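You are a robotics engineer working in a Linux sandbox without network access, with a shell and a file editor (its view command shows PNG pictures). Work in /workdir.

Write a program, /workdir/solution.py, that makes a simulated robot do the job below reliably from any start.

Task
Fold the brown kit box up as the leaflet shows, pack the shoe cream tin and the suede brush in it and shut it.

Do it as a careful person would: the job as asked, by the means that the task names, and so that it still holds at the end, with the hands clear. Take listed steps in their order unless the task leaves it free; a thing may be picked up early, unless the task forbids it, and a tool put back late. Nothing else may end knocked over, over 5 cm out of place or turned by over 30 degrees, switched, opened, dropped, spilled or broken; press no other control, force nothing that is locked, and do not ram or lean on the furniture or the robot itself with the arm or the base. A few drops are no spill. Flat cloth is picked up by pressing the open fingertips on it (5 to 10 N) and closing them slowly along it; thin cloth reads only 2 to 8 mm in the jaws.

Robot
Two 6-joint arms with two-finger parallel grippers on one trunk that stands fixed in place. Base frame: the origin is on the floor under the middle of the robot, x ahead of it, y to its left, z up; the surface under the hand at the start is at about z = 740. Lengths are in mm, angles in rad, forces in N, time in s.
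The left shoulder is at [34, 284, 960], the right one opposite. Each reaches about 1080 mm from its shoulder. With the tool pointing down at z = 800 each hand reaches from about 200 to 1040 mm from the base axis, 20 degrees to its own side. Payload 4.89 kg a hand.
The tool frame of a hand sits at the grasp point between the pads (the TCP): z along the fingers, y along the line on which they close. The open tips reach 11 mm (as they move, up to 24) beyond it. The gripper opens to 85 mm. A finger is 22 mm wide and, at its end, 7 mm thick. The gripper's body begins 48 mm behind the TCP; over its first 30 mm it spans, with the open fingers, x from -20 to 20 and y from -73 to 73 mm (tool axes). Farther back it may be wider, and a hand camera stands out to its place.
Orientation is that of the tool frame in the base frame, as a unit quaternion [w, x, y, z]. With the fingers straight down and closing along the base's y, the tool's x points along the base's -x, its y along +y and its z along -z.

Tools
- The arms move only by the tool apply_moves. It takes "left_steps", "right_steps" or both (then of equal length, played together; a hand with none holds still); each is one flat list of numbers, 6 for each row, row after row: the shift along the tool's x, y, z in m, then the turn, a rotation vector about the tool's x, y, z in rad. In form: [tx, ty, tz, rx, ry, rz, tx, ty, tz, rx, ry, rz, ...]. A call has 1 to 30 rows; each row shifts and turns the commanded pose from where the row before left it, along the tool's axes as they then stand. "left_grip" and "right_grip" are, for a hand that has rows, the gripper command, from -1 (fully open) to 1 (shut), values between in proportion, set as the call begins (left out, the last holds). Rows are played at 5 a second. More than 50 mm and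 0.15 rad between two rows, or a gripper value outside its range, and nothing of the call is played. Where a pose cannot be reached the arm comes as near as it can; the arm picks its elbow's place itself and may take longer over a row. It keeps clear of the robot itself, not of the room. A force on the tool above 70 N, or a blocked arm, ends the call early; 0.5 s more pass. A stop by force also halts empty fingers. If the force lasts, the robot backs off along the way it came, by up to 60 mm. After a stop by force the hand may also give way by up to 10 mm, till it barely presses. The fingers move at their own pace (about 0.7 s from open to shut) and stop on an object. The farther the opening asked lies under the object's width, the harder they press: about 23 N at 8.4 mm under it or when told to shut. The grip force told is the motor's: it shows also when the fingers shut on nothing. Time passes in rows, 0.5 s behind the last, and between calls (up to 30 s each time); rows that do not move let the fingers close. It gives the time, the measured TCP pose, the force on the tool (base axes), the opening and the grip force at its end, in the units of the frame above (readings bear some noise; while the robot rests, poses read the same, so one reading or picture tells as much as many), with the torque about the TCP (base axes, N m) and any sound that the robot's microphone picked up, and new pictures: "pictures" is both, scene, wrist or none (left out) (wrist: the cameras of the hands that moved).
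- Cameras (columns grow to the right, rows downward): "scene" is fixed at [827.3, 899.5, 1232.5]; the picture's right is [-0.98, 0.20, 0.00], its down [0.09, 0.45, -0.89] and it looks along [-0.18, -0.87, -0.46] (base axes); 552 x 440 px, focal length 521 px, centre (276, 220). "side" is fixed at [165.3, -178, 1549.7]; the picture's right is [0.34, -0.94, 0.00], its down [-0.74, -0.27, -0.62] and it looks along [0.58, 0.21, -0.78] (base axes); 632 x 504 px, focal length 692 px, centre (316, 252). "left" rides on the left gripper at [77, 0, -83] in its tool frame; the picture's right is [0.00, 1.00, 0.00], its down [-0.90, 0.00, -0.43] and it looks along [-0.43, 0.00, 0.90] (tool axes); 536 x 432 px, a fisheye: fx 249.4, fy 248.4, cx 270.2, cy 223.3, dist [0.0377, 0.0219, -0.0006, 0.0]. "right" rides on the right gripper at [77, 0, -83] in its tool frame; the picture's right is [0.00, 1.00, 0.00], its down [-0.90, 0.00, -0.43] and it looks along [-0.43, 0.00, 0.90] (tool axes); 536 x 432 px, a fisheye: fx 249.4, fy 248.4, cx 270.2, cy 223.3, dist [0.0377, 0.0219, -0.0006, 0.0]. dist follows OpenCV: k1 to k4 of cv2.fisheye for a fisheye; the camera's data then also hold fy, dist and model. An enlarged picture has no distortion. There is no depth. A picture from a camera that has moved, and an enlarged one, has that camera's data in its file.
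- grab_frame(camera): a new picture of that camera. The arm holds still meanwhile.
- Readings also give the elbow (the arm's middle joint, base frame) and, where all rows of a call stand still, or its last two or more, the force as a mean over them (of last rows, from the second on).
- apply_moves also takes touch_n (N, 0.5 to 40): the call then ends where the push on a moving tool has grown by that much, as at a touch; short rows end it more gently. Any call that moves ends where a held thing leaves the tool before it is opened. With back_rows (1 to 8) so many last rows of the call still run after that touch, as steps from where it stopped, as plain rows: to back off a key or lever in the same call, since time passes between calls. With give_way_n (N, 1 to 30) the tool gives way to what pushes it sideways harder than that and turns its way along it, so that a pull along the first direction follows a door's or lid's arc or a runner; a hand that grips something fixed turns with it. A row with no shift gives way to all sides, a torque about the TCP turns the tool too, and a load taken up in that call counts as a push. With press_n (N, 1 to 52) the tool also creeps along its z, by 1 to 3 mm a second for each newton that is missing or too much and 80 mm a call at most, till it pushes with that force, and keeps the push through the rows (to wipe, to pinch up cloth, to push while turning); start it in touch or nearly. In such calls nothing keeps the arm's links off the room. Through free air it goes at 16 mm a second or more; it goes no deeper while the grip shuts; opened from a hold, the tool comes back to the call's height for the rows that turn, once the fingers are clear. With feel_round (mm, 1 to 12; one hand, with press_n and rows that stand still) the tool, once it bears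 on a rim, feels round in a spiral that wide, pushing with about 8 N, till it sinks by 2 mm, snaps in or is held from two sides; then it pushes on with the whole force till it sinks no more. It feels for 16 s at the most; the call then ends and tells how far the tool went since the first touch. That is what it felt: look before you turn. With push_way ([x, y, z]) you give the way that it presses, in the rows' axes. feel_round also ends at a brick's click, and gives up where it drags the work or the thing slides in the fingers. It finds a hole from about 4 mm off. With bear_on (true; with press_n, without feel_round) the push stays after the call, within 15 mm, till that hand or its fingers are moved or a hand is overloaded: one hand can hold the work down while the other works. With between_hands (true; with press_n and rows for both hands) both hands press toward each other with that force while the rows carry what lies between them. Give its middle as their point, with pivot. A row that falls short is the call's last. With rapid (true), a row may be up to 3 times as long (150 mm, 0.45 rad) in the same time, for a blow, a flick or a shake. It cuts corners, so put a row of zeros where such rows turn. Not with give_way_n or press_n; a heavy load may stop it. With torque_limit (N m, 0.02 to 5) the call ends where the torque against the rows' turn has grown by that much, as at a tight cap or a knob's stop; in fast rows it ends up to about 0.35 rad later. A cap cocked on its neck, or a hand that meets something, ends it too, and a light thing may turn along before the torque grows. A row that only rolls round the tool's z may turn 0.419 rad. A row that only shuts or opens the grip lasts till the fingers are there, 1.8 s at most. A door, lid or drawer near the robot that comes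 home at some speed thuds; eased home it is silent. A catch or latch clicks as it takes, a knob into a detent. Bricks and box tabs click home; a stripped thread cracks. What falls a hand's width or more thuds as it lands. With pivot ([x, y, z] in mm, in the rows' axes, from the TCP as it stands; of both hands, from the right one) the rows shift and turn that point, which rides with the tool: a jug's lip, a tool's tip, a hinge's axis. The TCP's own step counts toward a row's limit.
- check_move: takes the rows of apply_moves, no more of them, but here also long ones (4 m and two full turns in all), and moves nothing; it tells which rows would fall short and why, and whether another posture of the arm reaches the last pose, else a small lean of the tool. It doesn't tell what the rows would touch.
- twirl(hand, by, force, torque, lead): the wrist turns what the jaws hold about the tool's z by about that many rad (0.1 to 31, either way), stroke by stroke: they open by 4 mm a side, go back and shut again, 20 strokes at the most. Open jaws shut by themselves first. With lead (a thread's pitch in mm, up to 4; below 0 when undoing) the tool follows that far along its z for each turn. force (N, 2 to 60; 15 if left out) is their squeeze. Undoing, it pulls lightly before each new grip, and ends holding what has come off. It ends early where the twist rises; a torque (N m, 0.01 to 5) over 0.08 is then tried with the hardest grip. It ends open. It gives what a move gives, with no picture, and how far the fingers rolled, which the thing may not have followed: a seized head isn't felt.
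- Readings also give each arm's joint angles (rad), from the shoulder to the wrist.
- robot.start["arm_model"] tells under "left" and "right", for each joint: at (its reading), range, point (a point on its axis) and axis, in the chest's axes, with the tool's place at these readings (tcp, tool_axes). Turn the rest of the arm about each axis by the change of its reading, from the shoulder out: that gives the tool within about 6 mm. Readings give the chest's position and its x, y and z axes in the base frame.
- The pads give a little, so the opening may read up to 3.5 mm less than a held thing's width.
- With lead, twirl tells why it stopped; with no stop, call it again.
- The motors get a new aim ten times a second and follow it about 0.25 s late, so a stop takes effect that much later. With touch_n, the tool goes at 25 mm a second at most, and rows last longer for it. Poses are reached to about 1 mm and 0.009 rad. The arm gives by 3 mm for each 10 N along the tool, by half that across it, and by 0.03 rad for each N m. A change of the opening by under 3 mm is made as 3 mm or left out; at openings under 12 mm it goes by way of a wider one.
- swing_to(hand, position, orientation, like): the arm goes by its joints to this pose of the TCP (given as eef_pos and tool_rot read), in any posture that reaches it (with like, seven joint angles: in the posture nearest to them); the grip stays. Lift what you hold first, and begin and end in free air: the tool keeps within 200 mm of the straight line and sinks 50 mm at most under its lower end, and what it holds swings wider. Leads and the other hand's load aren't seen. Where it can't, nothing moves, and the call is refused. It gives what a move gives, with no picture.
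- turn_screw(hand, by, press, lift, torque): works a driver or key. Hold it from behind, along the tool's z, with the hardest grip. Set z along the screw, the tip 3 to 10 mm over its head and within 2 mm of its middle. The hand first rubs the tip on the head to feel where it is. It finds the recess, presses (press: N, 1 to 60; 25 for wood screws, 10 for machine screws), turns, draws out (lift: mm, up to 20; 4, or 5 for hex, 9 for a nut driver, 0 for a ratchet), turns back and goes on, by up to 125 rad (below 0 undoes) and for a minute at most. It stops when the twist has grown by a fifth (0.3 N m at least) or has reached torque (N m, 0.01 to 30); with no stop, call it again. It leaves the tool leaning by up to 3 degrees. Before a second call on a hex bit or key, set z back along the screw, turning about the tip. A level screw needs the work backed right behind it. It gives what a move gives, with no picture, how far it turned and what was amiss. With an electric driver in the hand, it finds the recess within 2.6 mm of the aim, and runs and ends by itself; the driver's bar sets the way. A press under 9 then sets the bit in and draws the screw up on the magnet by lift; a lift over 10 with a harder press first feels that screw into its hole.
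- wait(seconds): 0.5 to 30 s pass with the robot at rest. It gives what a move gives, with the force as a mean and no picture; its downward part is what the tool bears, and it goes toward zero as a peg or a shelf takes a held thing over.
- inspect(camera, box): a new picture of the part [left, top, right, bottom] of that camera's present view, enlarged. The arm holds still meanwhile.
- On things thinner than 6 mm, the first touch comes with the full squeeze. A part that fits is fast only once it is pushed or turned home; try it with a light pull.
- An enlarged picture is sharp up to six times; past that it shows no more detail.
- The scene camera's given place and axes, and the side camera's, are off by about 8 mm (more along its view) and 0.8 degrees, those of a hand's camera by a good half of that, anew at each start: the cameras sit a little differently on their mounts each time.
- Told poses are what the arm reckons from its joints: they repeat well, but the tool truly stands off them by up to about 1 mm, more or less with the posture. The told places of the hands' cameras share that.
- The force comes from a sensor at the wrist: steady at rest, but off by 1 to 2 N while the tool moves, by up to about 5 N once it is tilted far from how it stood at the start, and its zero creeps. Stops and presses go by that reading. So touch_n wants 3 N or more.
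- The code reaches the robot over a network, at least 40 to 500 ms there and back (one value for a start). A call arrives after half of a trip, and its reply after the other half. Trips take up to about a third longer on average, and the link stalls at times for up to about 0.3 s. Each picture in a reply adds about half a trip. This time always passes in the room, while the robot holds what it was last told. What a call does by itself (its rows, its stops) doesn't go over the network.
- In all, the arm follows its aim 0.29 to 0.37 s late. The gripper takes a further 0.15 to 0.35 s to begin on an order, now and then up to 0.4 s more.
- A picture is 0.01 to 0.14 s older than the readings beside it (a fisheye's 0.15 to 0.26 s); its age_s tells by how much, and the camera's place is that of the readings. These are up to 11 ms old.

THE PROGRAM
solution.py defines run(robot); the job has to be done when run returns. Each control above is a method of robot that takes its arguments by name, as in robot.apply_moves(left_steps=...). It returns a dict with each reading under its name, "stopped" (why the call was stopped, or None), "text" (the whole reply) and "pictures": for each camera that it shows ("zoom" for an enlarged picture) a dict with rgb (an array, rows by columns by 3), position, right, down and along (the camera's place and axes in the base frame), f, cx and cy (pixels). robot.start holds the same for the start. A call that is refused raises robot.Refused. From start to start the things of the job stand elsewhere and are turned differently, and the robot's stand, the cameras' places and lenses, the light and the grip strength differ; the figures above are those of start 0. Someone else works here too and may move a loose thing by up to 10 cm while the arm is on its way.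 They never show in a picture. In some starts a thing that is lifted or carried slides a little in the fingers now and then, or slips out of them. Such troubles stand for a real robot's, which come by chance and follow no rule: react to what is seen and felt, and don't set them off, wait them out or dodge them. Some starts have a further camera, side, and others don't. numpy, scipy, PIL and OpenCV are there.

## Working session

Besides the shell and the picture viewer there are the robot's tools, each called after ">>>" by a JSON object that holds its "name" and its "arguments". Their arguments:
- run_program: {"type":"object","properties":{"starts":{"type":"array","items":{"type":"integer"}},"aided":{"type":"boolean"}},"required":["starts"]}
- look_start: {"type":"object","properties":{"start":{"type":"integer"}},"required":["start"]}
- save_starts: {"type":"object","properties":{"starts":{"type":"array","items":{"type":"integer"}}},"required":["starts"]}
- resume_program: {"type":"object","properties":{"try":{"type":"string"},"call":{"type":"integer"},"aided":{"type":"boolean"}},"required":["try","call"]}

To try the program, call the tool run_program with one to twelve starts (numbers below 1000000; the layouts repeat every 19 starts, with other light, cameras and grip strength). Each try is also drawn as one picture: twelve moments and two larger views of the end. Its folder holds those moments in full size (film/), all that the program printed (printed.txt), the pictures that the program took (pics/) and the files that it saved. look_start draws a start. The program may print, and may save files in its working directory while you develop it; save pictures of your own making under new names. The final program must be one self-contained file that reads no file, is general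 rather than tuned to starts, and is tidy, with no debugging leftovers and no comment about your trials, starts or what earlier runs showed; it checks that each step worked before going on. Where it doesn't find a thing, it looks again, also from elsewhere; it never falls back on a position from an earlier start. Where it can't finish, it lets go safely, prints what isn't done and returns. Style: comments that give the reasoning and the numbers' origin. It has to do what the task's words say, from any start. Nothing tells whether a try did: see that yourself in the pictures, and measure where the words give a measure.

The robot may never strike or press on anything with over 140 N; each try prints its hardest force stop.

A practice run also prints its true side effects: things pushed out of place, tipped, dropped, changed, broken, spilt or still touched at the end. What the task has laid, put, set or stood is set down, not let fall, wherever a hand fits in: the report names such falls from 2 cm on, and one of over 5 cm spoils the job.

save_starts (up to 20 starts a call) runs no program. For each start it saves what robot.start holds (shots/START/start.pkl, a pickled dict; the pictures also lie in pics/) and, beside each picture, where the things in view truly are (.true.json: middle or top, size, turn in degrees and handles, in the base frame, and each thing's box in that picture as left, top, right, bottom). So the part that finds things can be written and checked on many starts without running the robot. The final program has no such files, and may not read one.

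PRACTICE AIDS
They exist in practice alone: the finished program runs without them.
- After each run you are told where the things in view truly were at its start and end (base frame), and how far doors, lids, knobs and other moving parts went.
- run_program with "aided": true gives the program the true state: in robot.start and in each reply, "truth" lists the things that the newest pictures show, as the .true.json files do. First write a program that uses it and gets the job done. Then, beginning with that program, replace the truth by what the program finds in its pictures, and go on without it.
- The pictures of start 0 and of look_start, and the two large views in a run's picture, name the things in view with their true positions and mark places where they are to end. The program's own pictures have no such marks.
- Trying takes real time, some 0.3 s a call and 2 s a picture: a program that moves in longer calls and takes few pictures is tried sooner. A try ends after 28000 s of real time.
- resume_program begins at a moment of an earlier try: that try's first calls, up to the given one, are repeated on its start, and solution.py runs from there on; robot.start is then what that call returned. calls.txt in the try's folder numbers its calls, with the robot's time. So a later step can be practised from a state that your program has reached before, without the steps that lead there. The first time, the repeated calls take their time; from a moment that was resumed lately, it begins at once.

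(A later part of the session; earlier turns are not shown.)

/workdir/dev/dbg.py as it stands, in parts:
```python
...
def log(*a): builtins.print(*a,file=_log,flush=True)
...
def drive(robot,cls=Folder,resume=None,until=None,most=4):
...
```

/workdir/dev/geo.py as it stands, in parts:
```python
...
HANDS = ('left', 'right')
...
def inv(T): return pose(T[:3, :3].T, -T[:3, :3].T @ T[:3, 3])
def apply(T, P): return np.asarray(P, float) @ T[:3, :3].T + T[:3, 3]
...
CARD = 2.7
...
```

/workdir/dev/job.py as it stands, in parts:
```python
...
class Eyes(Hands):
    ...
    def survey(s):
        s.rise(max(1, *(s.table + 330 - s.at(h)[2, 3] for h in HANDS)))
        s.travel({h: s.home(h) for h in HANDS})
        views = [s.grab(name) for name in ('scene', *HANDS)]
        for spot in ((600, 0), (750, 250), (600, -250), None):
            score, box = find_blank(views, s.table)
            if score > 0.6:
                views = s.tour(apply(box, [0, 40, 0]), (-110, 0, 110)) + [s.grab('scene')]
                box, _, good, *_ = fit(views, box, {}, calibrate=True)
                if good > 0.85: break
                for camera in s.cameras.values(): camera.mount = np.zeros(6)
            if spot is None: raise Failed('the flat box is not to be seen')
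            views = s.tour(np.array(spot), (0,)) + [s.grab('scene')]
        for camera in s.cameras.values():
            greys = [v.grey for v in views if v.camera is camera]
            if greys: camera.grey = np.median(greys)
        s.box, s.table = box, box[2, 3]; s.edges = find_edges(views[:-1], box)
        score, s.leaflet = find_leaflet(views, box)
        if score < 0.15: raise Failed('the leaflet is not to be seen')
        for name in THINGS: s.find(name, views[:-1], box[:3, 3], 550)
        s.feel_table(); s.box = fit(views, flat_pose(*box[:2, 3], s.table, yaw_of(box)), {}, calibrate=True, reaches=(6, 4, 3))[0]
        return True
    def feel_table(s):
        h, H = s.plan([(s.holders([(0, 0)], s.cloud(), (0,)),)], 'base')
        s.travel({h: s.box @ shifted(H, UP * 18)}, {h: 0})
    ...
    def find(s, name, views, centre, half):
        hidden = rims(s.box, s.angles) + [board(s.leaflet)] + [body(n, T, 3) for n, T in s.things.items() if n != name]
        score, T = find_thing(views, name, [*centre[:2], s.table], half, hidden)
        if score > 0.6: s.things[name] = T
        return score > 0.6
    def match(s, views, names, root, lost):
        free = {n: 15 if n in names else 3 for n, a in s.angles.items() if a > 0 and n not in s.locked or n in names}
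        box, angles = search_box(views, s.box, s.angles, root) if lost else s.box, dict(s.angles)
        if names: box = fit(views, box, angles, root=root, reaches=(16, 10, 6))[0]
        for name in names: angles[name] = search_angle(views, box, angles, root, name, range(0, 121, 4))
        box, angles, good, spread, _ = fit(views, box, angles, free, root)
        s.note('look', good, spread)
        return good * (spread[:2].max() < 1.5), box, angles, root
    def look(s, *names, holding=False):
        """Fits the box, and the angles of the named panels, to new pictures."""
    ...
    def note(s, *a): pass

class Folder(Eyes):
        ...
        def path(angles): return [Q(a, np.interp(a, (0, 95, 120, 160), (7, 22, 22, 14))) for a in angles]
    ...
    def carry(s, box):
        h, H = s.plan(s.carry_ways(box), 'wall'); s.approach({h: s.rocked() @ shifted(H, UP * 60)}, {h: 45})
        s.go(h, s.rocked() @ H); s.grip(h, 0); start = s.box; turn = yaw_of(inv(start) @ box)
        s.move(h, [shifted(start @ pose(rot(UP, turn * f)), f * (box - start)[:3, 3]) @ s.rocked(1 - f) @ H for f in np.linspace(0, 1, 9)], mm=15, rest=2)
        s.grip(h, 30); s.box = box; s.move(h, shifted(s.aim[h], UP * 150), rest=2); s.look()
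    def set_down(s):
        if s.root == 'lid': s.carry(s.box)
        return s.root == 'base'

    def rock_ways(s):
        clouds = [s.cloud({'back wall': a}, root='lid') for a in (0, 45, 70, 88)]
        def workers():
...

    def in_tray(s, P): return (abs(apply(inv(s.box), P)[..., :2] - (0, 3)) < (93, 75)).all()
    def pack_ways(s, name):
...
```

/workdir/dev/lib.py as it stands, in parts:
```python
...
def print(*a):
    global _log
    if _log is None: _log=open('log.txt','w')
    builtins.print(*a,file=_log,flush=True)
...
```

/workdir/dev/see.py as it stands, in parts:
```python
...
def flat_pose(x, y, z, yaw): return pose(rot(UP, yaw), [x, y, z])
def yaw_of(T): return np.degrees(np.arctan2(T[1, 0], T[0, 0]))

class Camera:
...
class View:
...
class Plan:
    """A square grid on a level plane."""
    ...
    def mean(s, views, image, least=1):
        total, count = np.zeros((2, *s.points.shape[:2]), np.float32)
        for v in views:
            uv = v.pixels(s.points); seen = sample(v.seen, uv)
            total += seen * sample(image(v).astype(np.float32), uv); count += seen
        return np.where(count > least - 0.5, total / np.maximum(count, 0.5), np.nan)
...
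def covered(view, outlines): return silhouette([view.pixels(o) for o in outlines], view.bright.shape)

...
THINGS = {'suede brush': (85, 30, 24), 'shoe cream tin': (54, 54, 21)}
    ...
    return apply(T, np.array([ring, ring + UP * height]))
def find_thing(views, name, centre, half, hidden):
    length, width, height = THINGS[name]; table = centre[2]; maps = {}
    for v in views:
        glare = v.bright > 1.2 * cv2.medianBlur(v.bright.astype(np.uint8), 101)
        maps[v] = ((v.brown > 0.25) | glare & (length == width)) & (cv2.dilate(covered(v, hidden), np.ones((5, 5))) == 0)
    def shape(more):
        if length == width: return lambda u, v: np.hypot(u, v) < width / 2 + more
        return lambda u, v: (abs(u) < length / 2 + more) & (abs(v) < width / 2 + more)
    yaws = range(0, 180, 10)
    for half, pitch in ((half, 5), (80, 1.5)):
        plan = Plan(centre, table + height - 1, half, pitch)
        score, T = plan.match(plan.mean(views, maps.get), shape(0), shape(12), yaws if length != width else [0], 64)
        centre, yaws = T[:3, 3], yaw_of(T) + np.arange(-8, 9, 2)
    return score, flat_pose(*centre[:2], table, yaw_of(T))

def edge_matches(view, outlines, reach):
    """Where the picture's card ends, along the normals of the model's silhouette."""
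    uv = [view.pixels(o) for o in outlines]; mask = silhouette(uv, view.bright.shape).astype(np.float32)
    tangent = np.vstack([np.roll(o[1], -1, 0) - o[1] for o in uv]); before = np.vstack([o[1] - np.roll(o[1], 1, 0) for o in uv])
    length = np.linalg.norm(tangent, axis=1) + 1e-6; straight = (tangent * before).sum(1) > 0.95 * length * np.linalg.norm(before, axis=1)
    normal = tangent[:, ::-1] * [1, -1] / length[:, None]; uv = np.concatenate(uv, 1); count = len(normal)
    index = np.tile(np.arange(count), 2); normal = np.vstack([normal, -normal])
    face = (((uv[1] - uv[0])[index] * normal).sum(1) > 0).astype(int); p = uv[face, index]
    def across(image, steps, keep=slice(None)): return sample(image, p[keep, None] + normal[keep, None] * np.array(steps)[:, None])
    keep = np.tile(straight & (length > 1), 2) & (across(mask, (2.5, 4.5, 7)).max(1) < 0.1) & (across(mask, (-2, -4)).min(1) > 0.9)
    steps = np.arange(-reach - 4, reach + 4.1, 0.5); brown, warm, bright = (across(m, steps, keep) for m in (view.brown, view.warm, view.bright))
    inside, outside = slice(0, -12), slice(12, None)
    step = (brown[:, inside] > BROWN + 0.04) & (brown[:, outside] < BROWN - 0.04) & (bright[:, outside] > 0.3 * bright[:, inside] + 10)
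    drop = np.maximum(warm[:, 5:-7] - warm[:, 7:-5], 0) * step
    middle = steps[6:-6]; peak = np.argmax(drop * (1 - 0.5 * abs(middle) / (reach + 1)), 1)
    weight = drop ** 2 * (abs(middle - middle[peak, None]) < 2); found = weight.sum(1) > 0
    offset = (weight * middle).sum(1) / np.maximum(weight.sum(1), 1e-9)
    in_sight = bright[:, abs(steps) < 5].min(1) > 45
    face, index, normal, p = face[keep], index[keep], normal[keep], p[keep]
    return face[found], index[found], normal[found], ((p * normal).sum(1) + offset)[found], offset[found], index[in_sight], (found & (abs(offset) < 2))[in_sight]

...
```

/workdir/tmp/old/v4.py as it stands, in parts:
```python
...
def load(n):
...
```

View /workdir/tmp/m.png

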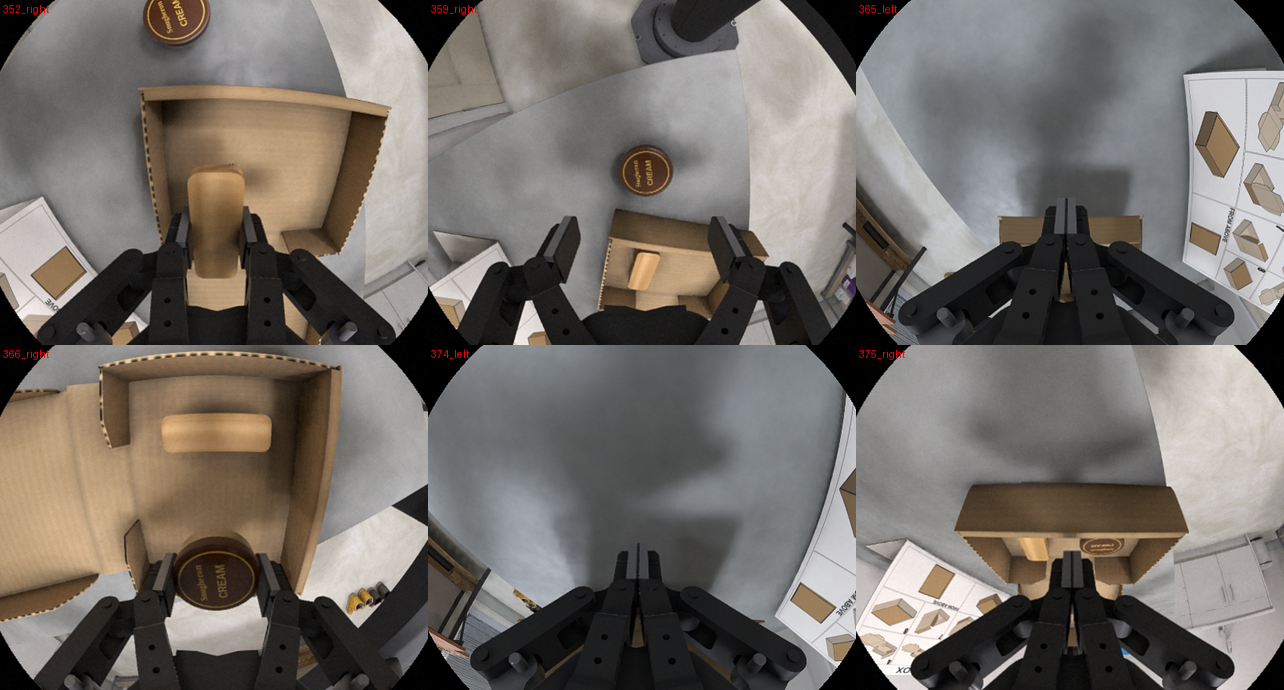

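```bash
cd /workdir; python3 - <<'E'
p='/workdir/dev/see.py'; t=open(p).read()
old=t[t.index("def find_thing("):t.index("def edge_matches(")]
new='''def footprint(name, more):
    length, width, _ = THINGS[name]
    if length == width: return lambda u, v: np.hypot(u, v) < width / 2 + more
    return lambda u, v: (abs(u) < length / 2 + more) & (abs(v) < width / 2 + more)
def find_on_table(views, name, centre, half, hidden):
    length, width, height = THINGS[name]; table = centre[2]; maps = {}
    for v in views:
        glare = v.bright > 1.2 * cv2.medianBlur(v.bright.astype(np.uint8), 101)
        maps[v] = ((v.brown > 0.25) | glare & (length == width)) & (cv2.dilate(covered(v, hidden), np.ones((5, 5))) == 0)
    yaws = range(0, 180, 10)
    for half, pitch in ((half, 5), (80, 1.5)):
        plan = Plan(centre, table + height - 1, half, pitch)
        score, T = plan.match(plan.mean(views, maps.get), footprint(name, 0), footprint(name, 12), yaws if length != width else [0], 64)
        centre, yaws = T[:3, 3], yaw_of(T) + np.arange(-8, 9, 2)
    return score, flat_pose(*centre[:2], table, yaw_of(T))
def over_tray(box, P): return (abs(apply(inv(box), P)[..., :2] - (0, 3)) < (93, 75)).all(-1)
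def find_in_tray(views, name, box, others):
    length, width, height = THINGS[name]; plan = Plan(box[:3, 3], box[2, 3] + CARD + height - 1, 130, 1.5)
    image = plan.mean(views, lambda v: np.log(np.maximum(v.warm, 5))) * (-1 if length == width else 1)
    image[~over_tray(box, plan.points)] = np.nan
    for other, T in others.items(): image[footprint(other, 6)(*apply(inv(T), plan.points).T[:2]).T] = np.nan
    score, T = plan.match(image, footprint(name, -2), footprint(name, 8), range(0, 180, 4) if length != width else [0], 64)
    return score, flat_pose(*T[:2, 3], box[2, 3] + CARD, yaw_of(T))

'''
t=t.replace(old,new); open(p,'w').write(t)
p='/workdir/dev/job.py'; t=open(p).read()
t=t.replace("find_thing(","find_on_table(")
t=t.replace("    def in_tray(s, P): return (abs(apply(inv(s.box), P)[..., :2] - (0, 3)) < (93, 75)).all()","    def in_tray(s, P): return over_tray(s.box, P).all()")
t=t.replace("""            raise
        return True
    def lay""","""            raise
        s.look()
        for n in THINGS:
            for views in (s.views[:2], [s.views[HANDS.index(h)]]):
                score, T = find_in_tray(views, n, s.box, {k: T for k, T in s.things.items() if k != n}); s.note('tray ' + n, score, (inv(s.things[n]) @ T)[:2, 3], yaw_of(inv(s.things[n]) @ T))
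        return True
    def lay""")
open(p,'w').write(t)
E
cat > solution.py <<'E'
import sys; sys.path.insert(0,'/workdir/dev')
from dbg import *
def run(robot): drive(robot,most=2)
E
python3 -c "
import sys,os; sys.path.insert(0,'/workdir/dev'); os.chdir('/workdir/tmp')
from see import *
import glob,json
from PIL import Image
def V(f):
    j=json.load(open(f[:-4]+'.json')); j['rgb']=np.array(Image.open(f).convert('RGB')); return View(Camera('right'),j)
v=V('/workdir/runs/045_start11/pics/366_right.png'); box=flat_pose(520,136,740,-73)
for n in THINGS: sc,T=find_in_tray([v],n,box,{}); print(n,sc,T[:3,3].round(),yaw_of(T))
"
```

```text
suede brush 0.6742026805877686 [531.  98. 743.] 15.999999999999995
shoe cream tin 0.3526581823825836 [462. 210. 743.] 0.0
```

>>> {"name": "run_program", "arguments": {"starts": [13,14,15,16,17,18,0,1,3,4,10,12], "aided": true}}

```text
start 13: the program ran to its end; ended at 838 s after 379 calls; force stops 0; side effects: none; picture: runs/050_start13/film.png
truly, at the start (base frame, mm): brown kit box middle [711.0, 156.0, 741.0], turned -62.0 degrees; shoe cream tin middle [524.0, -30.0, 750.0], turned -145.0 degrees; brown kit box inside top [713.0, 156.0, 743.0], turned -62.0 degrees; suede brush middle [713.0, -100.0, 752.0], turned -55.0 degrees; brown kit box left back ear middle [749.0, 313.0, 741.0], turned to 0.0 degrees (shut 90.0, open 0.0); brown kit box left side middle [655.0, 264.0, 741.0], turned to -0.0 degrees (shut 90.0, open 0.0); brown kit box left lid wing middle [848.0, 353.0, 741.0], turned to 0.0 degrees (shut 90.0, open 0.0); brown kit box left front ear middle [559.0, 214.0, 741.0], turned to -0.0 degrees (shut 90.0, open 0.0); brown kit box back wall middle [806.0, 205.0, 741.0], turned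 to -0.0 degrees (shut 90.0, open 0.0); brown kit box lid middle [897.0, 253.0, 741.0], turned to 0.0 degrees (shut 90.0, open 0.0); brown kit box front wall middle [616.0, 106.0, 741.0], turned to -0.0 degrees (shut 90.0, open 0.0); brown kit box right front ear middle [673.0, -2.0, 741.0], turned to -0.0 degrees (shut 90.0, open 0.0); brown kit box wall top middle [591.0, 92.0, 741.0], turned to -0.0 degrees (shut 90.0, open 0.0); brown kit box inner wall middle [565.0, 79.0, 741.0], turned to -0.0 degrees (shut 90.0, open 0.0); brown kit box lid flap middle [983.0, 298.0, 741.0], turned to 0.0 degrees (shut 90.0, open 0.0); brown kit box right side middle [768.0, 47.0, 741.0], turned to 0.0 degrees (shut 90.0, open 0.0)
truly, at the end (base frame, mm): brown kit box middle [623.0, 44.0, 741.0], turned -73.0 degrees; brown kit box inside top [624.0, 45.0, 743.0], turned -73.0 degrees; suede brush middle [636.0, 1.0, 755.0], turned -162.0 degrees; brown kit box wall top middle [548.0, 21.0, 793.0], turned to 89.5 degrees (shut 90.0, open 0.0); brown kit box lid flap middle [556.0, 23.0, 773.0], turned to 87.5 degrees (shut 90.0, open 0.0); brown kit box front wall middle [545.0, 20.0, 767.0], turned to 89.4 degrees (shut 90.0, open 0.0); brown kit box inner wall middle [551.0, 22.0, 767.0], turned to 89.7 degrees (shut 90.0, open 0.0); brown kit box left front ear middle [528.0, 85.0, 767.0], turned to 89.6 degrees (shut 90.0, open 0.0); brown kit box right front ear middle [568.0, -43.0, 767.0], turned to 89.6 degrees (shut 90.0, open 0.0); brown kit box lid middle [630.0, 46.0, 793.0], turned to 92.1 degrees (shut 90.0, open 0.0); brown kit box back wall middle [702.0, 69.0, 767.0], turned to 87.5 degrees (shut 90.0, open 0.0); brown kit box left back ear middle [677.0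, 133.0, 767.0], turned to 89.5 degrees (shut 90.0, open 0.0); brown kit box right back ear middle [718.0, 3.0, 767.0], turned to 89.5 degrees (shut 90.0, open 0.0); brown kit box left lid wing middle [599.0, 133.0, 773.0], turned to 90.8 degrees (shut 90.0, open 0.0); brown kit box right lid wing middle [654.0, -42.0, 773.0], turned to 89.9 degrees (shut 90.0, open 0.0); brown kit box left side middle [594.0, 136.0, 767.0], turned to 90.0 degrees (shut 90.0, open 0.0)
truly, parts that move: brown kit box left back ear turns from 90 (shut) to 0 (open) degrees: 0 at the start, -24.9 to 162.5 on the way, 89.5 at the end; brown kit box left side turns from 90 (shut) to 0 (open) degrees: -0 at the start, -0 to 145.4 on the way, 90 at the end; brown kit box left lid wing turns from 90 (shut) to 0 (open) degrees: 0 at the start, 0 to 164.9 on the way, 90.8 at the end; brown kit box left front ear turns from 90 (shut) to 0 (open) degrees: -0 at the start, -24.9 to 164 on the way, 89.6 at the end; brown kit box back wall turns from 90 (shut) to 0 (open) degrees: -0 at the start, -0 to 90.5 on the way, 87.5 at the end; brown kit box lid turns from 90 (shut) to 0 (open) degrees: 0 at the start, -0.8 to 92.1 on the way, 92.1 at the end; brown kit box front wall turns from 90 (shut) to 0 (open) degrees: -0 at the start, -0 to 91.3 on the way, 89.4 at the end; brown kit box right front ear turns from 90 (shut) to 0 (open) degrees: -0 at the start, -16.6 to 168.5 on the way, 89.6 at the end

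start 14: the program ran to its end; ended at 827 s after 366 calls; force stops 0; side effects: none; picture: runs/050_start14/film.png
truly, at the start (base frame, mm): brown kit box middle [697.0, 6.0, 741.0], turned -53.0 degrees; shoe cream tin middle [445.0, -166.0, 750.0], turned -126.0 degrees; brown kit box inside top [698.0, 7.0, 743.0], turned -53.0 degrees; suede brush middle [588.0, -245.0, 752.0], turned 109.0 degrees; leaflet middle [872.0, -255.0, 873.0], turned -148.0 degrees; brown kit box left side middle [623.0, 104.0, 741.0], turned to 0.0 degrees (shut 90.0, open 0.0); brown kit box left back ear middle [709.0, 167.0, 741.0], turned to 0.0 degrees (shut 90.0, open 0.0); brown kit box left front ear middle [537.0, 39.0, 741.0], turned to -0.0 degrees (shut 90.0, open 0.0); brown kit box right front ear middle [684.0, -156.0, 741.0], turned to -0.0 degrees (shut 90.0, open 0.0); brown kit box left lid wing middle [800.0, 223.0, 741.0], turned to 0.0 degrees (shut 90.0, open 0.0); brown kit box back wall middle [782.0, 70.0, 741.0], turned to -0.0 degrees (shut 90.0, open 0.0); brown kit box front wall middle [611.0, -58.0, 741.0], turned to -0.0 degrees (shut 90.0, open 0.0); brown kit box lid middle [864.0, 131.0, 741.0], turned to 0.0 degrees (shut 90.0, open 0.0); brown kit box right side middle [770.0, -92.0, 741.0], turned to 0.0 degrees (shut 90.0, open 0.0); brown kit box wall top middle [587.0, -76.0, 741.0], turned to -0.0 degrees (shut 90.0, open 0.0); brown kit box inner wall middle [565.0, -93.0, 741.0], turned to -0.0 degrees (shut 90.0, open 0.0)
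truly, at the end (base frame, mm): brown kit box middle [687.0, 3.0, 741.0], turned -54.0 degrees; shoe cream tin middle [664.0, 33.0, 753.0], turned -30.0 degrees; brown kit box inside top [689.0, 4.0, 743.0], turned -54.0 degrees; suede brush middle [714.0, -34.0, 755.0], turned 36.0 degrees; brown kit box wall top middle [623.0, -42.0, 793.0], turned to 90.1 degrees (shut 90.0, open 0.0); brown kit box lid flap middle [630.0, -38.0, 772.0], turned to 89.0 degrees (shut 90.0, open 0.0); brown kit box front wall middle [621.0, -44.0, 767.0], turned to 89.4 degrees (shut 90.0, open 0.0); brown kit box inner wall middle [627.0, -40.0, 767.0], turned to 89.1 degrees (shut 90.0, open 0.0); brown kit box right front ear middle [663.0, -97.0, 767.0], turned to 89.6 degrees (shut 90.0, open 0.0); brown kit box left front ear middle [585.0, 12.0, 767.0], turned to 89.6 degrees (shut 90.0, open 0.0); brown kit box lid middle [692.0, 7.0, 793.0], turned to 90.9 degrees (shut 90.0, open 0.0); brown kit box back wall middle [754.0, 51.0, 767.0], turned to 88.8 degrees (shut 90.0, open 0.0); brown kit box right back ear middle [791.0, -6.0, 767.0], turned to 89.5 degrees (shut 90.0, open 0.0); brown kit box left back ear middle [711.0, 104.0, 767.0], turned to 89.6 degrees (shut 90.0, open 0.0); brown kit box left lid wing middle [636.0, 79.0, 773.0], turned to 91.3 degrees (shut 90.0, open 0.0); brown kit box right lid wing middle [743.0, -70.0, 773.0], turned to 89.1 degrees (shut 90.0, open 0.0)
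truly, parts that move: brown kit box left side turns from 90 (shut) to 0 (open) degrees: 0 at the start, 0 to 145 on the way, 90.8 at the end; brown kit box left back ear turns from 90 (shut) to 0 (open) degrees: 0 at the start, -23.7 to 161.5 on the way, 89.6 at the end; brown kit box left front ear turns from 90 (shut) to 0 (open) degrees: -0 at the start, -23.7 to 163.8 on the way, 89.6 at the end; brown kit box right front ear turns from 90 (shut) to 0 (open) degrees: -0 at the start, -13.3 to 161.2 on the way, 89.6 at the end; brown kit box left lid wing turns from 90 (shut) to 0 (open) degrees: 0 at the start, 0 to 165 on the way, 91.3 at the end; brown kit box back wall turns from 90 (shut) to 0 (open) degrees: -0 at the start, -0 to 90.5 on the way, 88.8 at the end; brown kit box front wall turns from 90 (shut) to 0 (open) degrees: -0 at the start, -0 to 91 on the way, 89.4 at the end; brown kit box lid turns from 90 (shut) to 0 (open) degrees: 0 at the start, -0.6 to 90.9 on the way, 90.9 at the end

start 15: the program ran to its end; ended at 990 s after 394 calls; force stops 0; side effects: none; picture: runs/050_start15/film.png
truly, at the start (base frame, mm): brown kit box middle [622.0, 68.0, 741.0], turned -54.0 degrees; shoe cream tin middle [335.0, -33.0, 750.0], turned -142.0 degrees; brown kit box inside top [623.0, 69.0, 743.0], turned -54.0 degrees; suede brush middle [436.0, -123.0, 752.0], turned 87.0 degrees; brown kit box left side middle [549.0, 166.0, 741.0], turned to 0.0 degrees (shut 90.0, open 0.0); brown kit box left front ear middle [463.0, 102.0, 741.0], turned to -0.0 degrees (shut 90.0, open 0.0); brown kit box left back ear middle [635.0, 230.0, 741.0], turned to 0.0 degrees (shut 90.0, open 0.0); leaflet middle [842.0, -91.0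, 873.0], turned -138.0 degrees; brown kit box front wall middle [536.0, 4.0, 741.0], turned to -0.0 degrees (shut 90.0, open 0.0); brown kit box back wall middle [708.0, 132.0, 741.0], turned to -0.0 degrees (shut 90.0, open 0.0); brown kit box right front ear middle [608.0, -94.0, 741.0], turned to -0.0 degrees (shut 90.0, open 0.0); brown kit box wall top middle [512.0, -13.0, 741.0], turned to -0.0 degrees (shut 90.0, open 0.0); brown kit box inner wall middle [490.0, -30.0, 741.0], turned to -0.0 degrees (shut 90.0, open 0.0); brown kit box left lid wing middle [727.0, 284.0, 741.0], turned to 0.0 degrees (shut 90.0, open 0.0); brown kit box right side middle [695.0, -30.0, 741.0], turned to 0.0 degrees (shut 90.0, open 0.0); brown kit box lid middle [790.0, 192.0, 741.0], turned to 0.0 degrees (shut 90.0, open 0.0)
truly, at the end (base frame, mm): brown kit box middle [520.0, 83.0, 741.0], turned -53.0 degrees; shoe cream tin middle [499.0, 112.0, 753.0], turned -45.0 degrees; brown kit box inside top [522.0, 84.0, 743.0], turned -53.0 degrees; suede brush middle [549.0, 46.0, 755.0], turned 37.0 degrees; brown kit box wall top middle [457.0, 35.0, 793.0], turned to 88.7 degrees (shut 90.0, open 0.0); brown kit box lid flap middle [464.0, 40.0, 773.0], turned to 89.6 degrees (shut 90.0, open 0.0); brown kit box front wall middle [455.0, 33.0, 767.0], turned to 89.4 degrees (shut 90.0, open 0.0); brown kit box inner wall middle [461.0, 38.0, 768.0], turned to 90.5 degrees (shut 90.0, open 0.0); brown kit box right front ear middle [498.0, -19.0, 767.0], turned to 89.6 degrees (shut 90.0, open 0.0); brown kit box left front ear middle [417.0, 89.0, 766.0], turned to 89.6 degrees (shut 90.0, open 0.0); brown kit box lid middle [525.0, 86.0, 793.0], turned to 90.3 degrees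 (shut 90.0, open 0.0); brown kit box back wall middle [586.0, 132.0, 767.0], turned to 89.2 degrees (shut 90.0, open 0.0); brown kit box right back ear middle [624.0, 75.0, 767.0], turned to 89.5 degrees (shut 90.0, open 0.0); brown kit box left back ear middle [542.0, 184.0, 766.0], turned to 89.6 degrees (shut 90.0, open 0.0); brown kit box left lid wing middle [467.0, 157.0, 774.0], turned to 91.4 degrees (shut 90.0, open 0.0); brown kit box right lid wing middle [577.0, 11.0, 774.0], turned to 91.7 degrees (shut 90.0, open 0.0)
truly, parts that move: brown kit box left side turns from 90 (shut) to 0 (open) degrees: 0 at the start, 0 to 144.5 on the way, 91 at the end; brown kit box left front ear turns from 90 (shut) to 0 (open) degrees: -0 at the start, -22.4 to 162.8 on the way, 89.6 at the end; brown kit box left back ear turns from 90 (shut) to 0 (open) degrees: 0 at the start, -22.4 to 164.6 on the way, 89.6 at the end; brown kit box front wall turns from 90 (shut) to 0 (open) degrees: -0 at the start, -0 to 91.4 on the way, 89.4 at the end; brown kit box back wall turns from 90 (shut) to 0 (open) degrees: -0 at the start, -0.1 to 90.5 on the way, 89.2 at the end; brown kit box right front ear turns from 90 (shut) to 0 (open) degrees: -0 at the start, -19.6 to 166.8 on the way, 89.6 at the end; brown kit box wall top turns from 90 (shut) to 0 (open) degrees: -0 at the start, -0 to 97.6 on the way, 88.7 at the end; brown kit box inner wall turns from 90 (shut) to 0 (open) degrees: -0 at the start, -0 to 109.1 on the way, 90.5 at the end

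start 16: the program ran to its end; ended at 911 s after 388 calls; force stops 0; side effects: none; picture: runs/050_start16/film.png
truly, at the start (base frame, mm): brown kit box middle [681.0, 167.0, 741.0], turned -51.0 degrees; shoe cream tin middle [439.0, 59.0, 750.0], turned -159.0 degrees; brown kit box inside top [682.0, 168.0, 743.0], turned -51.0 degrees; suede brush middle [524.0, -5.0, 752.0], turned -64.0 degrees; brown kit box right front ear middle [673.0, 5.0, 741.0], turned to -0.0 degrees (shut 90.0, open 0.0); brown kit box inner wall middle [552.0, 65.0, 741.0], turned to -0.0 degrees (shut 90.0, open 0.0); brown kit box wall top middle [574.0, 83.0, 741.0], turned to -0.0 degrees (shut 90.0, open 0.0); brown kit box front wall middle [597.0, 101.0, 741.0], turned to -0.0 degrees (shut 90.0, open 0.0); brown kit box left side middle [604.0, 263.0, 741.0], turned to 0.0 degrees (shut 90.0, open 0.0); brown kit box left back ear middle [688.0, 329.0, 741.0], turned to 0.0 degrees (shut 90.0, open 0.0); brown kit box left front ear middle [520.0, 196.0, 741.0], turned to -0.0 degrees (shut 90.0, open 0.0); brown kit box right side middle [757.0, 72.0, 741.0], turned to 0.0 degrees (shut 90.0, open 0.0); brown kit box left lid wing middle [777.0, 387.0, 741.0], turned to 0.0 degrees (shut 90.0, open 0.0); brown kit box back wall middle [764.0, 234.0, 741.0], turned to -0.0 degrees (shut 90.0, open 0.0)
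truly, at the end (base frame, mm): brown kit box middle [677.0, 87.0, 741.0], turned 18.0 degrees; shoe cream tin middle [639.0, 74.0, 753.0], turned 68.0 degrees; brown kit box inside top [676.0, 89.0, 743.0], turned 18.0 degrees; suede brush middle [721.0, 99.0, 755.0], turned -72.0 degrees; brown kit box wall top middle [701.0, 12.0, 793.0], turned to 89.8 degrees (shut 90.0, open 0.0); brown kit box front wall middle [702.0, 9.0, 767.0], turned to 89.4 degrees (shut 90.0, open 0.0); brown kit box inner wall middle [700.0, 16.0, 767.0], turned to 89.4 degrees (shut 90.0, open 0.0); brown kit box lid flap middle [698.0, 20.0, 769.0], turned to 86.3 degrees (shut 90.0, open 0.0); brown kit box right front ear middle [765.0, 33.0, 767.0], turned to 89.6 degrees (shut 90.0, open 0.0); brown kit box left front ear middle [637.0, -8.0, 766.0], turned to 89.6 degrees (shut 90.0, open 0.0); brown kit box lid middle [675.0, 94.0, 791.0], turned to 93.4 degrees (shut 90.0, open 0.0); brown kit box back wall middle [651.0, 166.0, 767.0], turned to 87.6 degrees (shut 90.0, open 0.0); brown kit box right back ear middle [717.0, 182.0, 767.0], turned to 89.5 degrees (shut 90.0, open 0.0); brown kit box left back ear middle [589.0, 141.0, 766.0], turned to 89.5 degrees (shut 90.0, open 0.0); brown kit box right lid wing middle [763.0, 119.0, 771.0], turned to 91.0 degrees (shut 90.0, open 0.0); brown kit box left lid wing middle [588.0, 63.0, 771.0], turned to 92.0 degrees (shut 90.0, open 0.0)
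truly, parts that move: brown kit box right front ear turns from 90 (shut) to 0 (open) degrees: -0 at the start, -14.1 to 166.2 on the way, 89.6 at the end; brown kit box inner wall turns from 90 (shut) to 0 (open) degrees: -0 at the start, -0 to 109.1 on the way, 89.4 at the end; brown kit box wall top turns from 90 (shut) to 0 (open) degrees: -0 at the start, -0 to 97.5 on the way, 89.8 at the end; brown kit box front wall turns from 90 (shut) to 0 (open) degrees: -0 at the start, -0 to 91.4 on the way, 89.4 at the end; brown kit box left side turns from 90 (shut) to 0 (open) degrees: 0 at the start, 0 to 144.9 on the way, 91.4 at the end; brown kit box left back ear turns from 90 (shut) to 0 (open) degrees: 0 at the start, -23.6 to 169.3 on the way, 89.5 at the end; brown kit box left front ear turns from 90 (shut) to 0 (open) degrees: -0 at the start, -23.6 to 169.6 on the way, 89.6 at the end; brown kit box right side turns from 90 (shut) to 0 (open) degrees: 0 at the start, 0 to 141.4 on the way, 89.9 at the end

start 17: the program ran to its end; ended at 883 s after 391 calls; force stops 0; side effects: none; picture: runs/050_start17/film.png
truly, at the start (base frame, mm): brown kit box middle [608.0, 62.0, 741.0], turned -40.0 degrees; shoe cream tin middle [356.0, -87.0, 750.0], turned -150.0 degrees; brown kit box inside top [609.0, 63.0, 743.0], turned -40.0 degrees; suede brush middle [445.0, -137.0, 752.0], turned 124.0 degrees; brown kit box left back ear middle [583.0, 222.0, 741.0], turned to 0.0 degrees (shut 90.0, open 0.0); brown kit box left lid wing middle [659.0, 297.0, 741.0], turned to 0.0 degrees (shut 90.0, open 0.0); brown kit box back wall middle [677.0, 144.0, 741.0], turned to -0.0 degrees (shut 90.0, open 0.0); brown kit box lid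 middle [742.0, 222.0, 741.0], turned to 0.0 degrees (shut 90.0, open 0.0); brown kit box left side middle [514.0, 141.0, 741.0], turned to 0.0 degrees (shut 90.0, open 0.0); brown kit box lid flap middle [805.0, 297.0, 741.0], turned to 0.0 degrees (shut 90.0, open 0.0); leaflet middle [822.0, -153.0, 873.0], turned -126.0 degrees; brown kit box right lid wing middle [830.0, 153.0, 741.0], turned to 0.0 degrees (shut 90.0, open 0.0); brown kit box right back ear middle [770.0, 65.0, 741.0], turned to 0.0 degrees (shut 90.0, open 0.0); brown kit box left front ear middle [445.0, 58.0, 741.0], turned to -0.0 degrees (shut 90.0, open 0.0); brown kit box front wall middle [539.0, -20.0, 741.0], turned to -0.0 degrees (shut 90.0, open 0.0); brown kit box right side middle [701.0, -16.0, 741.0], turned to 0.0 degrees (shut 90.0, open 0.0)
truly, at the end (base frame, mm): brown kit box middle [600.0, 59.0, 741.0], turned -40.0 degrees; shoe cream tin middle [571.0, 83.0, 753.0], turned -40.0 degrees; brown kit box inside top [601.0, 60.0, 743.0], turned -40.0 degrees; suede brush middle [636.0, 31.0, 755.0], turned 50.0 degrees; brown kit box wall top middle [549.0, -1.0, 793.0], turned to 89.4 degrees (shut 90.0, open 0.0); brown kit box lid flap middle [554.0, 5.0, 778.0], turned to 89.1 degrees (shut 90.0, open 0.0); brown kit box front wall middle [547.0, -4.0, 767.0], turned to 89.4 degrees (shut 90.0, open 0.0); brown kit box inner wall middle [551.0, 2.0, 767.0], turned to 89.8 degrees (shut 90.0, open 0.0); brown kit box right front ear middle [601.0, -45.0, 767.0], turned to 89.6 degrees (shut 90.0, open 0.0); brown kit box left front ear middle [498.0, 42.0, 767.0], turned to 89.6 degrees (shut 90.0, open 0.0); brown kit box lid middle [604.0, 65.0, 796.0], turned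 to 90.0 degrees (shut 90.0, open 0.0); brown kit box back wall middle [653.0, 122.0, 767.0], turned to 87.3 degrees (shut 90.0, open 0.0); brown kit box left back ear middle [599.0, 163.0, 767.0], turned to 89.5 degrees (shut 90.0, open 0.0); brown kit box right back ear middle [703.0, 75.0, 767.0], turned to 89.4 degrees (shut 90.0, open 0.0); brown kit box left lid wing middle [532.0, 121.0, 776.0], turned to 90.5 degrees (shut 90.0, open 0.0); brown kit box right lid wing middle [672.0, 2.0, 776.0], turned to 89.6 degrees (shut 90.0, open 0.0)
truly, parts that move: brown kit box left back ear turns from 90 (shut) to 0 (open) degrees: 0 at the start, -20.9 to 160.5 on the way, 89.5 at the end; brown kit box left lid wing turns from 90 (shut) to 0 (open) degrees: 0 at the start, 0 to 165.4 on the way, 90.5 at the end; brown kit box back wall turns from 90 (shut) to 0 (open) degrees: -0 at the start, -0 to 90.5 on the way, 87.3 at the end; brown kit box lid turns from 90 (shut) to 0 (open) degrees: 0 at the start, -0.5 to 90 on the way, 90 at the end; brown kit box left side turns from 90 (shut) to 0 (open) degrees: 0 at the start, 0 to 143.9 on the way, 90.5 at the end; brown kit box lid flap turns from 90 (shut) to 0 (open) degrees: 0 at the start, 0 to 123.1 on the way, 89.1 at the end; brown kit box right lid wing turns from 90 (shut) to 0 (open) degrees: 0 at the start, 0 to 164.9 on the way, 89.6 at the end; brown kit box right back ear turns from 90 (shut) to 0 (open) degrees: 0 at the start, -13 to 162.6 on the way, 89.4 at the end

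start 18: the program ran to its end; ended at 246 s after 67 calls; force stops 0; side effects: none; picture: runs/050_start18/film.png
truly, at the start (base frame, mm): brown kit box middle [480.0, 155.0, 741.0], turned 31.0 degrees; shoe cream tin middle [479.0, -120.0, 750.0], turned -63.0 degrees; brown kit box inside top [479.0, 157.0, 743.0], turned 31.0 degrees; suede brush middle [623.0, -130.0, 752.0], turned -62.0 degrees; leaflet middle [819.0, 258.0, 873.0], turned -93.0 degrees; brown kit box inner wall middle [564.0, 14.0, 741.0], turned to -0.0 degrees (shut 90.0, open 0.0); brown kit box left front ear middle [430.0, 0.0, 741.0], turned to -0.0 degrees (shut 90.0, open 0.0); brown kit box wall top middle [550.0, 38.0, 741.0], turned to -0.0 degrees (shut 90.0, open 0.0); brown kit box front wall middle [535.0, 63.0, 741.0], turned to -0.0 degrees (shut 90.0, open 0.0); brown kit box right back ear middle [530.0, 310.0, 741.0], turned to 0.0 degrees (shut 90.0, open 0.0); brown kit box right side middle [585.0, 218.0, 741.0], turned to 0.0 degrees (shut 90.0, open 0.0); brown kit box right lid wing middle [467.0, 395.0, 741.0], turned to 0.0 degrees (shut 90.0, open 0.0); brown kit box left side middle [375.0, 93.0, 741.0], turned to 0.0 degrees (shut 90.0, open 0.0); brown kit box right front ear middle [640.0, 126.0, 741.0], turned to -0.0 degrees (shut 90.0, open 0.0); brown kit box back wall middle [425.0, 247.0, 741.0], turned to -0.0 degrees (shut 90.0, open 0.0)
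truly, at the end (base frame, mm): brown kit box middle [480.0, 155.0, 741.0], turned 31.0 degrees; shoe cream tin middle [479.0, -120.0, 750.0], turned -63.0 degrees; brown kit box inside top [479.0, 157.0, 743.0], turned 31.0 degrees; suede brush middle [623.0, -130.0, 752.0], turned -62.0 degrees; brown kit box left side middle [375.0, 93.0, 741.0], turned to 0.0 degrees (shut 90.0, open 0.0); brown kit box right lid wing middle [467.0, 395.0, 741.0], turned to 0.0 degrees (shut 90.0, open 0.0); brown kit box lid middle [372.0, 335.0, 741.0], turned to -0.0 degrees (shut 90.0, open 0.0); brown kit box lid flap middle [322.0, 419.0, 741.0], turned to 0.0 degrees (shut 90.0, open 0.0); brown kit box left back ear middle [320.0, 184.0, 741.0], turned to 0.0 degrees (shut 90.0, open 0.0); brown kit box back wall middle [425.0, 247.0, 741.0], turned to -0.0 degrees (shut 90.0, open 0.0); brown kit box left front ear middle [430.0, 0.0, 741.0], turned to -0.0 degrees (shut 90.0, open 0.0); brown kit box front wall middle [535.0, 63.0, 741.0], turned to -0.0 degrees (shut 90.0, open 0.0); brown kit box right back ear middle [530.0, 310.0, 741.0], turned to 0.0 degrees (shut 90.0, open 0.0); brown kit box wall top middle [550.0, 38.0, 741.0], turned to -0.0 degrees (shut 90.0, open 0.0); brown kit box left lid wing middle [275.0, 280.0, 741.0], turned to 0.0 degrees (shut 90.0, open 0.0); brown kit box inner wall middle [564.0, 14.0, 741.0], turned to -0.0 degrees (shut 90.0, open 0.0)
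truly, parts that move: brown kit box inner wall turns from 90 (shut) to 0 (open) degrees: -0 at the start, -0 to -0 on the way, -0 at the end; brown kit box left front ear turns from 90 (shut) to 0 (open) degrees: -0 at the start, -0 to -0 on the way, -0 at the end; brown kit box wall top turns from 90 (shut) to 0 (open) degrees: -0 at the start, -0 to -0 on the way, -0 at the end; brown kit box front wall turns from 90 (shut) to 0 (open) degrees: -0 at the start, -0 to -0 on the way, -0 at the end; brown kit box right back ear turns from 90 (shut) to 0 (open) degrees: 0 at the start, 0 to 0 on the way, 0 at the end; brown kit box right side turns from 90 (shut) to 0 (open) degrees: 0 at the start, 0 to 0 on the way, 0 at the end; brown kit box right lid wing turns from 90 (shut) to 0 (open) degrees: 0 at the start, 0 to 0 on the way, 0 at the end; brown kit box left side turns from 90 (shut) to 0 (open) degrees: 0 at the start, 0 to 0 on the way, 0 at the end
not ok 0 things found

start 0: the program ran to its end; ended at 995 s after 394 calls; force stops 0; side effects: none; picture: runs/050_start0/film.png
truly, at the start (base frame, mm): brown kit box middle [744.0, 85.0, 741.0], turned -39.0 degrees; shoe cream tin middle [503.0, -90.0, 750.0], turned -163.0 degrees; brown kit box inside top [746.0, 86.0, 743.0], turned -39.0 degrees; suede brush middle [561.0, -218.0, 752.0], turned -169.0 degrees; leaflet middle [879.0, -190.0, 873.0], turned -138.0 degrees; brown kit box inner wall middle [641.0, -43.0, 741.0], turned to -0.0 degrees (shut 90.0, open 0.0); brown kit box right front ear middle [771.0, -76.0, 741.0], turned to -0.0 degrees (shut 90.0, open 0.0); brown kit box wall top middle [659.0, -21.0, 741.0], turned to -0.0 degrees (shut 90.0, open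 0.0); brown kit box left side middle [650.0, 162.0, 741.0], turned to 0.0 degrees (shut 90.0, open 0.0); brown kit box left front ear middle [582.0, 78.0, 741.0], turned to -0.0 degrees (shut 90.0, open 0.0); brown kit box front wall middle [677.0, 2.0, 741.0], turned to -0.0 degrees (shut 90.0, open 0.0); brown kit box left back ear middle [717.0, 245.0, 741.0], turned to 0.0 degrees (shut 90.0, open 0.0); brown kit box right side middle [839.0, 8.0, 741.0], turned to 0.0 degrees (shut 90.0, open 0.0); brown kit box back wall middle [812.0, 168.0, 741.0], turned to -0.0 degrees (shut 90.0, open 0.0); brown kit box left lid wing middle [792.0, 320.0, 741.0], turned to 0.0 degrees (shut 90.0, open 0.0)
truly, at the end (base frame, mm): brown kit box middle [674.0, -21.0, 741.0], turned -10.0 degrees; shoe cream tin middle [635.0, -16.0, 753.0], turned -23.0 degrees; brown kit box inside top [674.0, -19.0, 743.0], turned -10.0 degrees; suede brush middle [718.0, -30.0, 755.0], turned 80.0 degrees; brown kit box wall top middle [660.0, -99.0, 793.0], turned to 90.3 degrees (shut 90.0, open 0.0); brown kit box lid flap middle [662.0, -90.0, 775.0], turned to 88.3 degrees (shut 90.0, open 0.0); brown kit box front wall middle [660.0, -102.0, 767.0], turned to 89.4 degrees (shut 90.0, open 0.0); brown kit box inner wall middle [661.0, -95.0, 767.0], turned to 88.9 degrees (shut 90.0, open 0.0); brown kit box right front ear middle [727.0, -110.0, 767.0], turned to 89.6 degrees (shut 90.0, open 0.0); brown kit box lid middle [675.0, -14.0, 794.0], turned to 91.1 degrees (shut 90.0, open 0.0); brown kit box left front ear middle [594.0, -87.0, 766.0], turned to 89.6 degrees (shut 90.0, open 0.0); brown kit box back wall middle [688.0, 60.0, 767.0], turned to 87.4 degrees (shut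 90.0, open 0.0); brown kit box right back ear middle [754.0, 44.0, 767.0], turned to 89.4 degrees (shut 90.0, open 0.0); brown kit box left back ear middle [621.0, 68.0, 766.0], turned to 89.5 degrees (shut 90.0, open 0.0); leaflet middle [879.0, -190.0, 873.0], turned -138.0 degrees; brown kit box left lid wing middle [584.0, -2.0, 775.0], turned to 91.2 degrees (shut 90.0, open 0.0)
truly, parts that move: brown kit box inner wall turns from 90 (shut) to 0 (open) degrees: -0 at the start, -0 to 109.6 on the way, 88.9 at the end; brown kit box right front ear turns from 90 (shut) to 0 (open) degrees: -0 at the start, -12 to 160.8 on the way, 89.6 at the end; brown kit box wall top turns from 90 (shut) to 0 (open) degrees: -0 at the start, -0 to 98.4 on the way, 90.3 at the end; brown kit box left side turns from 90 (shut) to 0 (open) degrees: 0 at the start, 0 to 143.4 on the way, 91.2 at the end; brown kit box left front ear turns from 90 (shut) to 0 (open) degrees: -0 at the start, -19.7 to 163.7 on the way, 89.6 at the end; brown kit box front wall turns from 90 (shut) to 0 (open) degrees: -0 at the start, -0 to 91.3 on the way, 89.4 at the end; brown kit box left back ear turns from 90 (shut) to 0 (open) degrees: 0 at the start, -19.6 to 161.6 on the way, 89.5 at the end; brown kit box right side turns from 90 (shut) to 0 (open) degrees: 0 at the start, 0 to 140.4 on the way, 89.2 at the end

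start 1: the program ran to its end; ended at 1066 s after 423 calls; force stops 0; side effects: none; picture: runs/050_start1/film.png
truly, at the start (base frame, mm): brown kit box middle [572.0, 124.0, 741.0], turned -59.0 degrees; shoe cream tin middle [348.0, -55.0, 750.0], turned -171.0 degrees; brown kit box inside top [573.0, 125.0, 743.0], turned -59.0 degrees; suede brush middle [432.0, -131.0, 752.0], turned 176.0 degrees; brown kit box left back ear middle [600.0, 284.0, 741.0], turned to 0.0 degrees (shut 90.0, open 0.0); brown kit box left side middle [509.0, 229.0, 741.0], turned to 0.0 degrees (shut 90.0, open 0.0); leaflet middle [754.0, -131.0, 873.0], turned -143.0 degrees; brown kit box left lid wing middle [697.0, 329.0, 741.0], turned to 0.0 degrees (shut 90.0, open 0.0); brown kit box back wall middle [664.0, 179.0, 741.0], turned to -0.0 degrees (shut 90.0, open 0.0); brown kit box lid middle [751.0, 232.0, 741.0], turned to 0.0 degrees (shut 90.0, open 0.0); brown kit box left front ear middle [417.0, 173.0, 741.0], turned to -0.0 degrees (shut 90.0, open 0.0); brown kit box lid flap middle [835.0, 282.0, 741.0], turned to 0.0 degrees (shut 90.0, open 0.0); brown kit box right front ear middle [542.0, -36.0, 741.0], turned to -0.0 degrees (shut 90.0, open 0.0); brown kit box front wall middle [480.0, 69.0, 741.0], turned to -0.0 degrees (shut 90.0, open 0.0); brown kit box right back ear middle [726.0, 74.0, 741.0], turned to 0.0 degrees (shut 90.0, open 0.0); brown kit box right lid wing middle [811.0, 138.0, 741.0], turned to 0.0 degrees (shut 90.0, open 0.0)
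truly, at the end (base frame, mm): brown kit box middle [563.0, 114.0, 741.0], turned -58.0 degrees; shoe cream tin middle [542.0, 147.0, 753.0], turned -83.0 degrees; brown kit box inside top [565.0, 115.0, 743.0], turned -58.0 degrees; suede brush middle [587.0, 76.0, 755.0], turned -148.0 degrees; brown kit box wall top middle [496.0, 73.0, 793.0], turned to 89.6 degrees (shut 90.0, open 0.0); brown kit box lid flap middle [503.0, 78.0, 775.0], turned to 88.3 degrees (shut 90.0, open 0.0); brown kit box front wall middle [493.0, 72.0, 767.0], turned to 89.4 degrees (shut 90.0, open 0.0); brown kit box inner wall middle [499.0, 75.0, 767.0], turned to 89.6 degrees (shut 90.0, open 0.0); brown kit box lid middle [569.0, 118.0, 794.0], turned to 91.1 degrees (shut 90.0, open 0.0); brown kit box left front ear middle [461.0, 130.0, 767.0], turned to 89.6 degrees (shut 90.0, open 0.0); brown kit box right front ear middle [531.0, 16.0, 767.0], turned to 89.6 degrees (shut 90.0, open 0.0); brown kit box back wall middle [634.0, 158.0, 767.0], turned to 87.4 degrees (shut 90.0, open 0.0); brown kit box left back ear middle [594.0, 213.0, 767.0], turned to 89.5 degrees (shut 90.0, open 0.0); brown kit box right back ear middle [665.0, 98.0, 767.0], turned to 89.5 degrees (shut 90.0, open 0.0); brown kit box left lid wing middle [518.0, 194.0, 775.0], turned to 90.6 degrees (shut 90.0, open 0.0); brown kit box right lid wing middle [614.0, 38.0, 775.0], turned to 91.6 degrees (shut 90.0, open 0.0)
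truly, parts that move: brown kit box left back ear turns from 90 (shut) to 0 (open) degrees: 0 at the start, -20.4 to 163.4 on the way, 89.5 at the end; brown kit box left side turns from 90 (shut) to 0 (open) degrees: 0 at the start, 0 to 143.7 on the way, 90.7 at the end; brown kit box left lid wing turns from 90 (shut) to 0 (open) degrees: 0 at the start, 0 to 164.7 on the way, 90.6 at the end; brown kit box back wall turns from 90 (shut) to 0 (open) degrees: -0 at the start, -0 to 90.5 on the way, 87.4 at the end; brown kit box lid turns from 90 (shut) to 0 (open) degrees: 0 at the start, -0.6 to 91.1 on the way, 91.1 at the end; brown kit box left front ear turns from 90 (shut) to 0 (open) degrees: -0 at the start, -20.4 to 162.8 on the way, 89.6 at the end; brown kit box lid flap turns from 90 (shut) to 0 (open) degrees: 0 at the start, 0 to 124.2 on the way, 88.3 at the end; brown kit box right front ear turns from 90 (shut) to 0 (open) degrees: -0 at the start, -14.5 to 161.9 on the way, 89.6 at the end

start 3: the program ran to its end; ended at 922 s after 396 calls; force stops 0; side effects: none; picture: runs/050_start3/film.png
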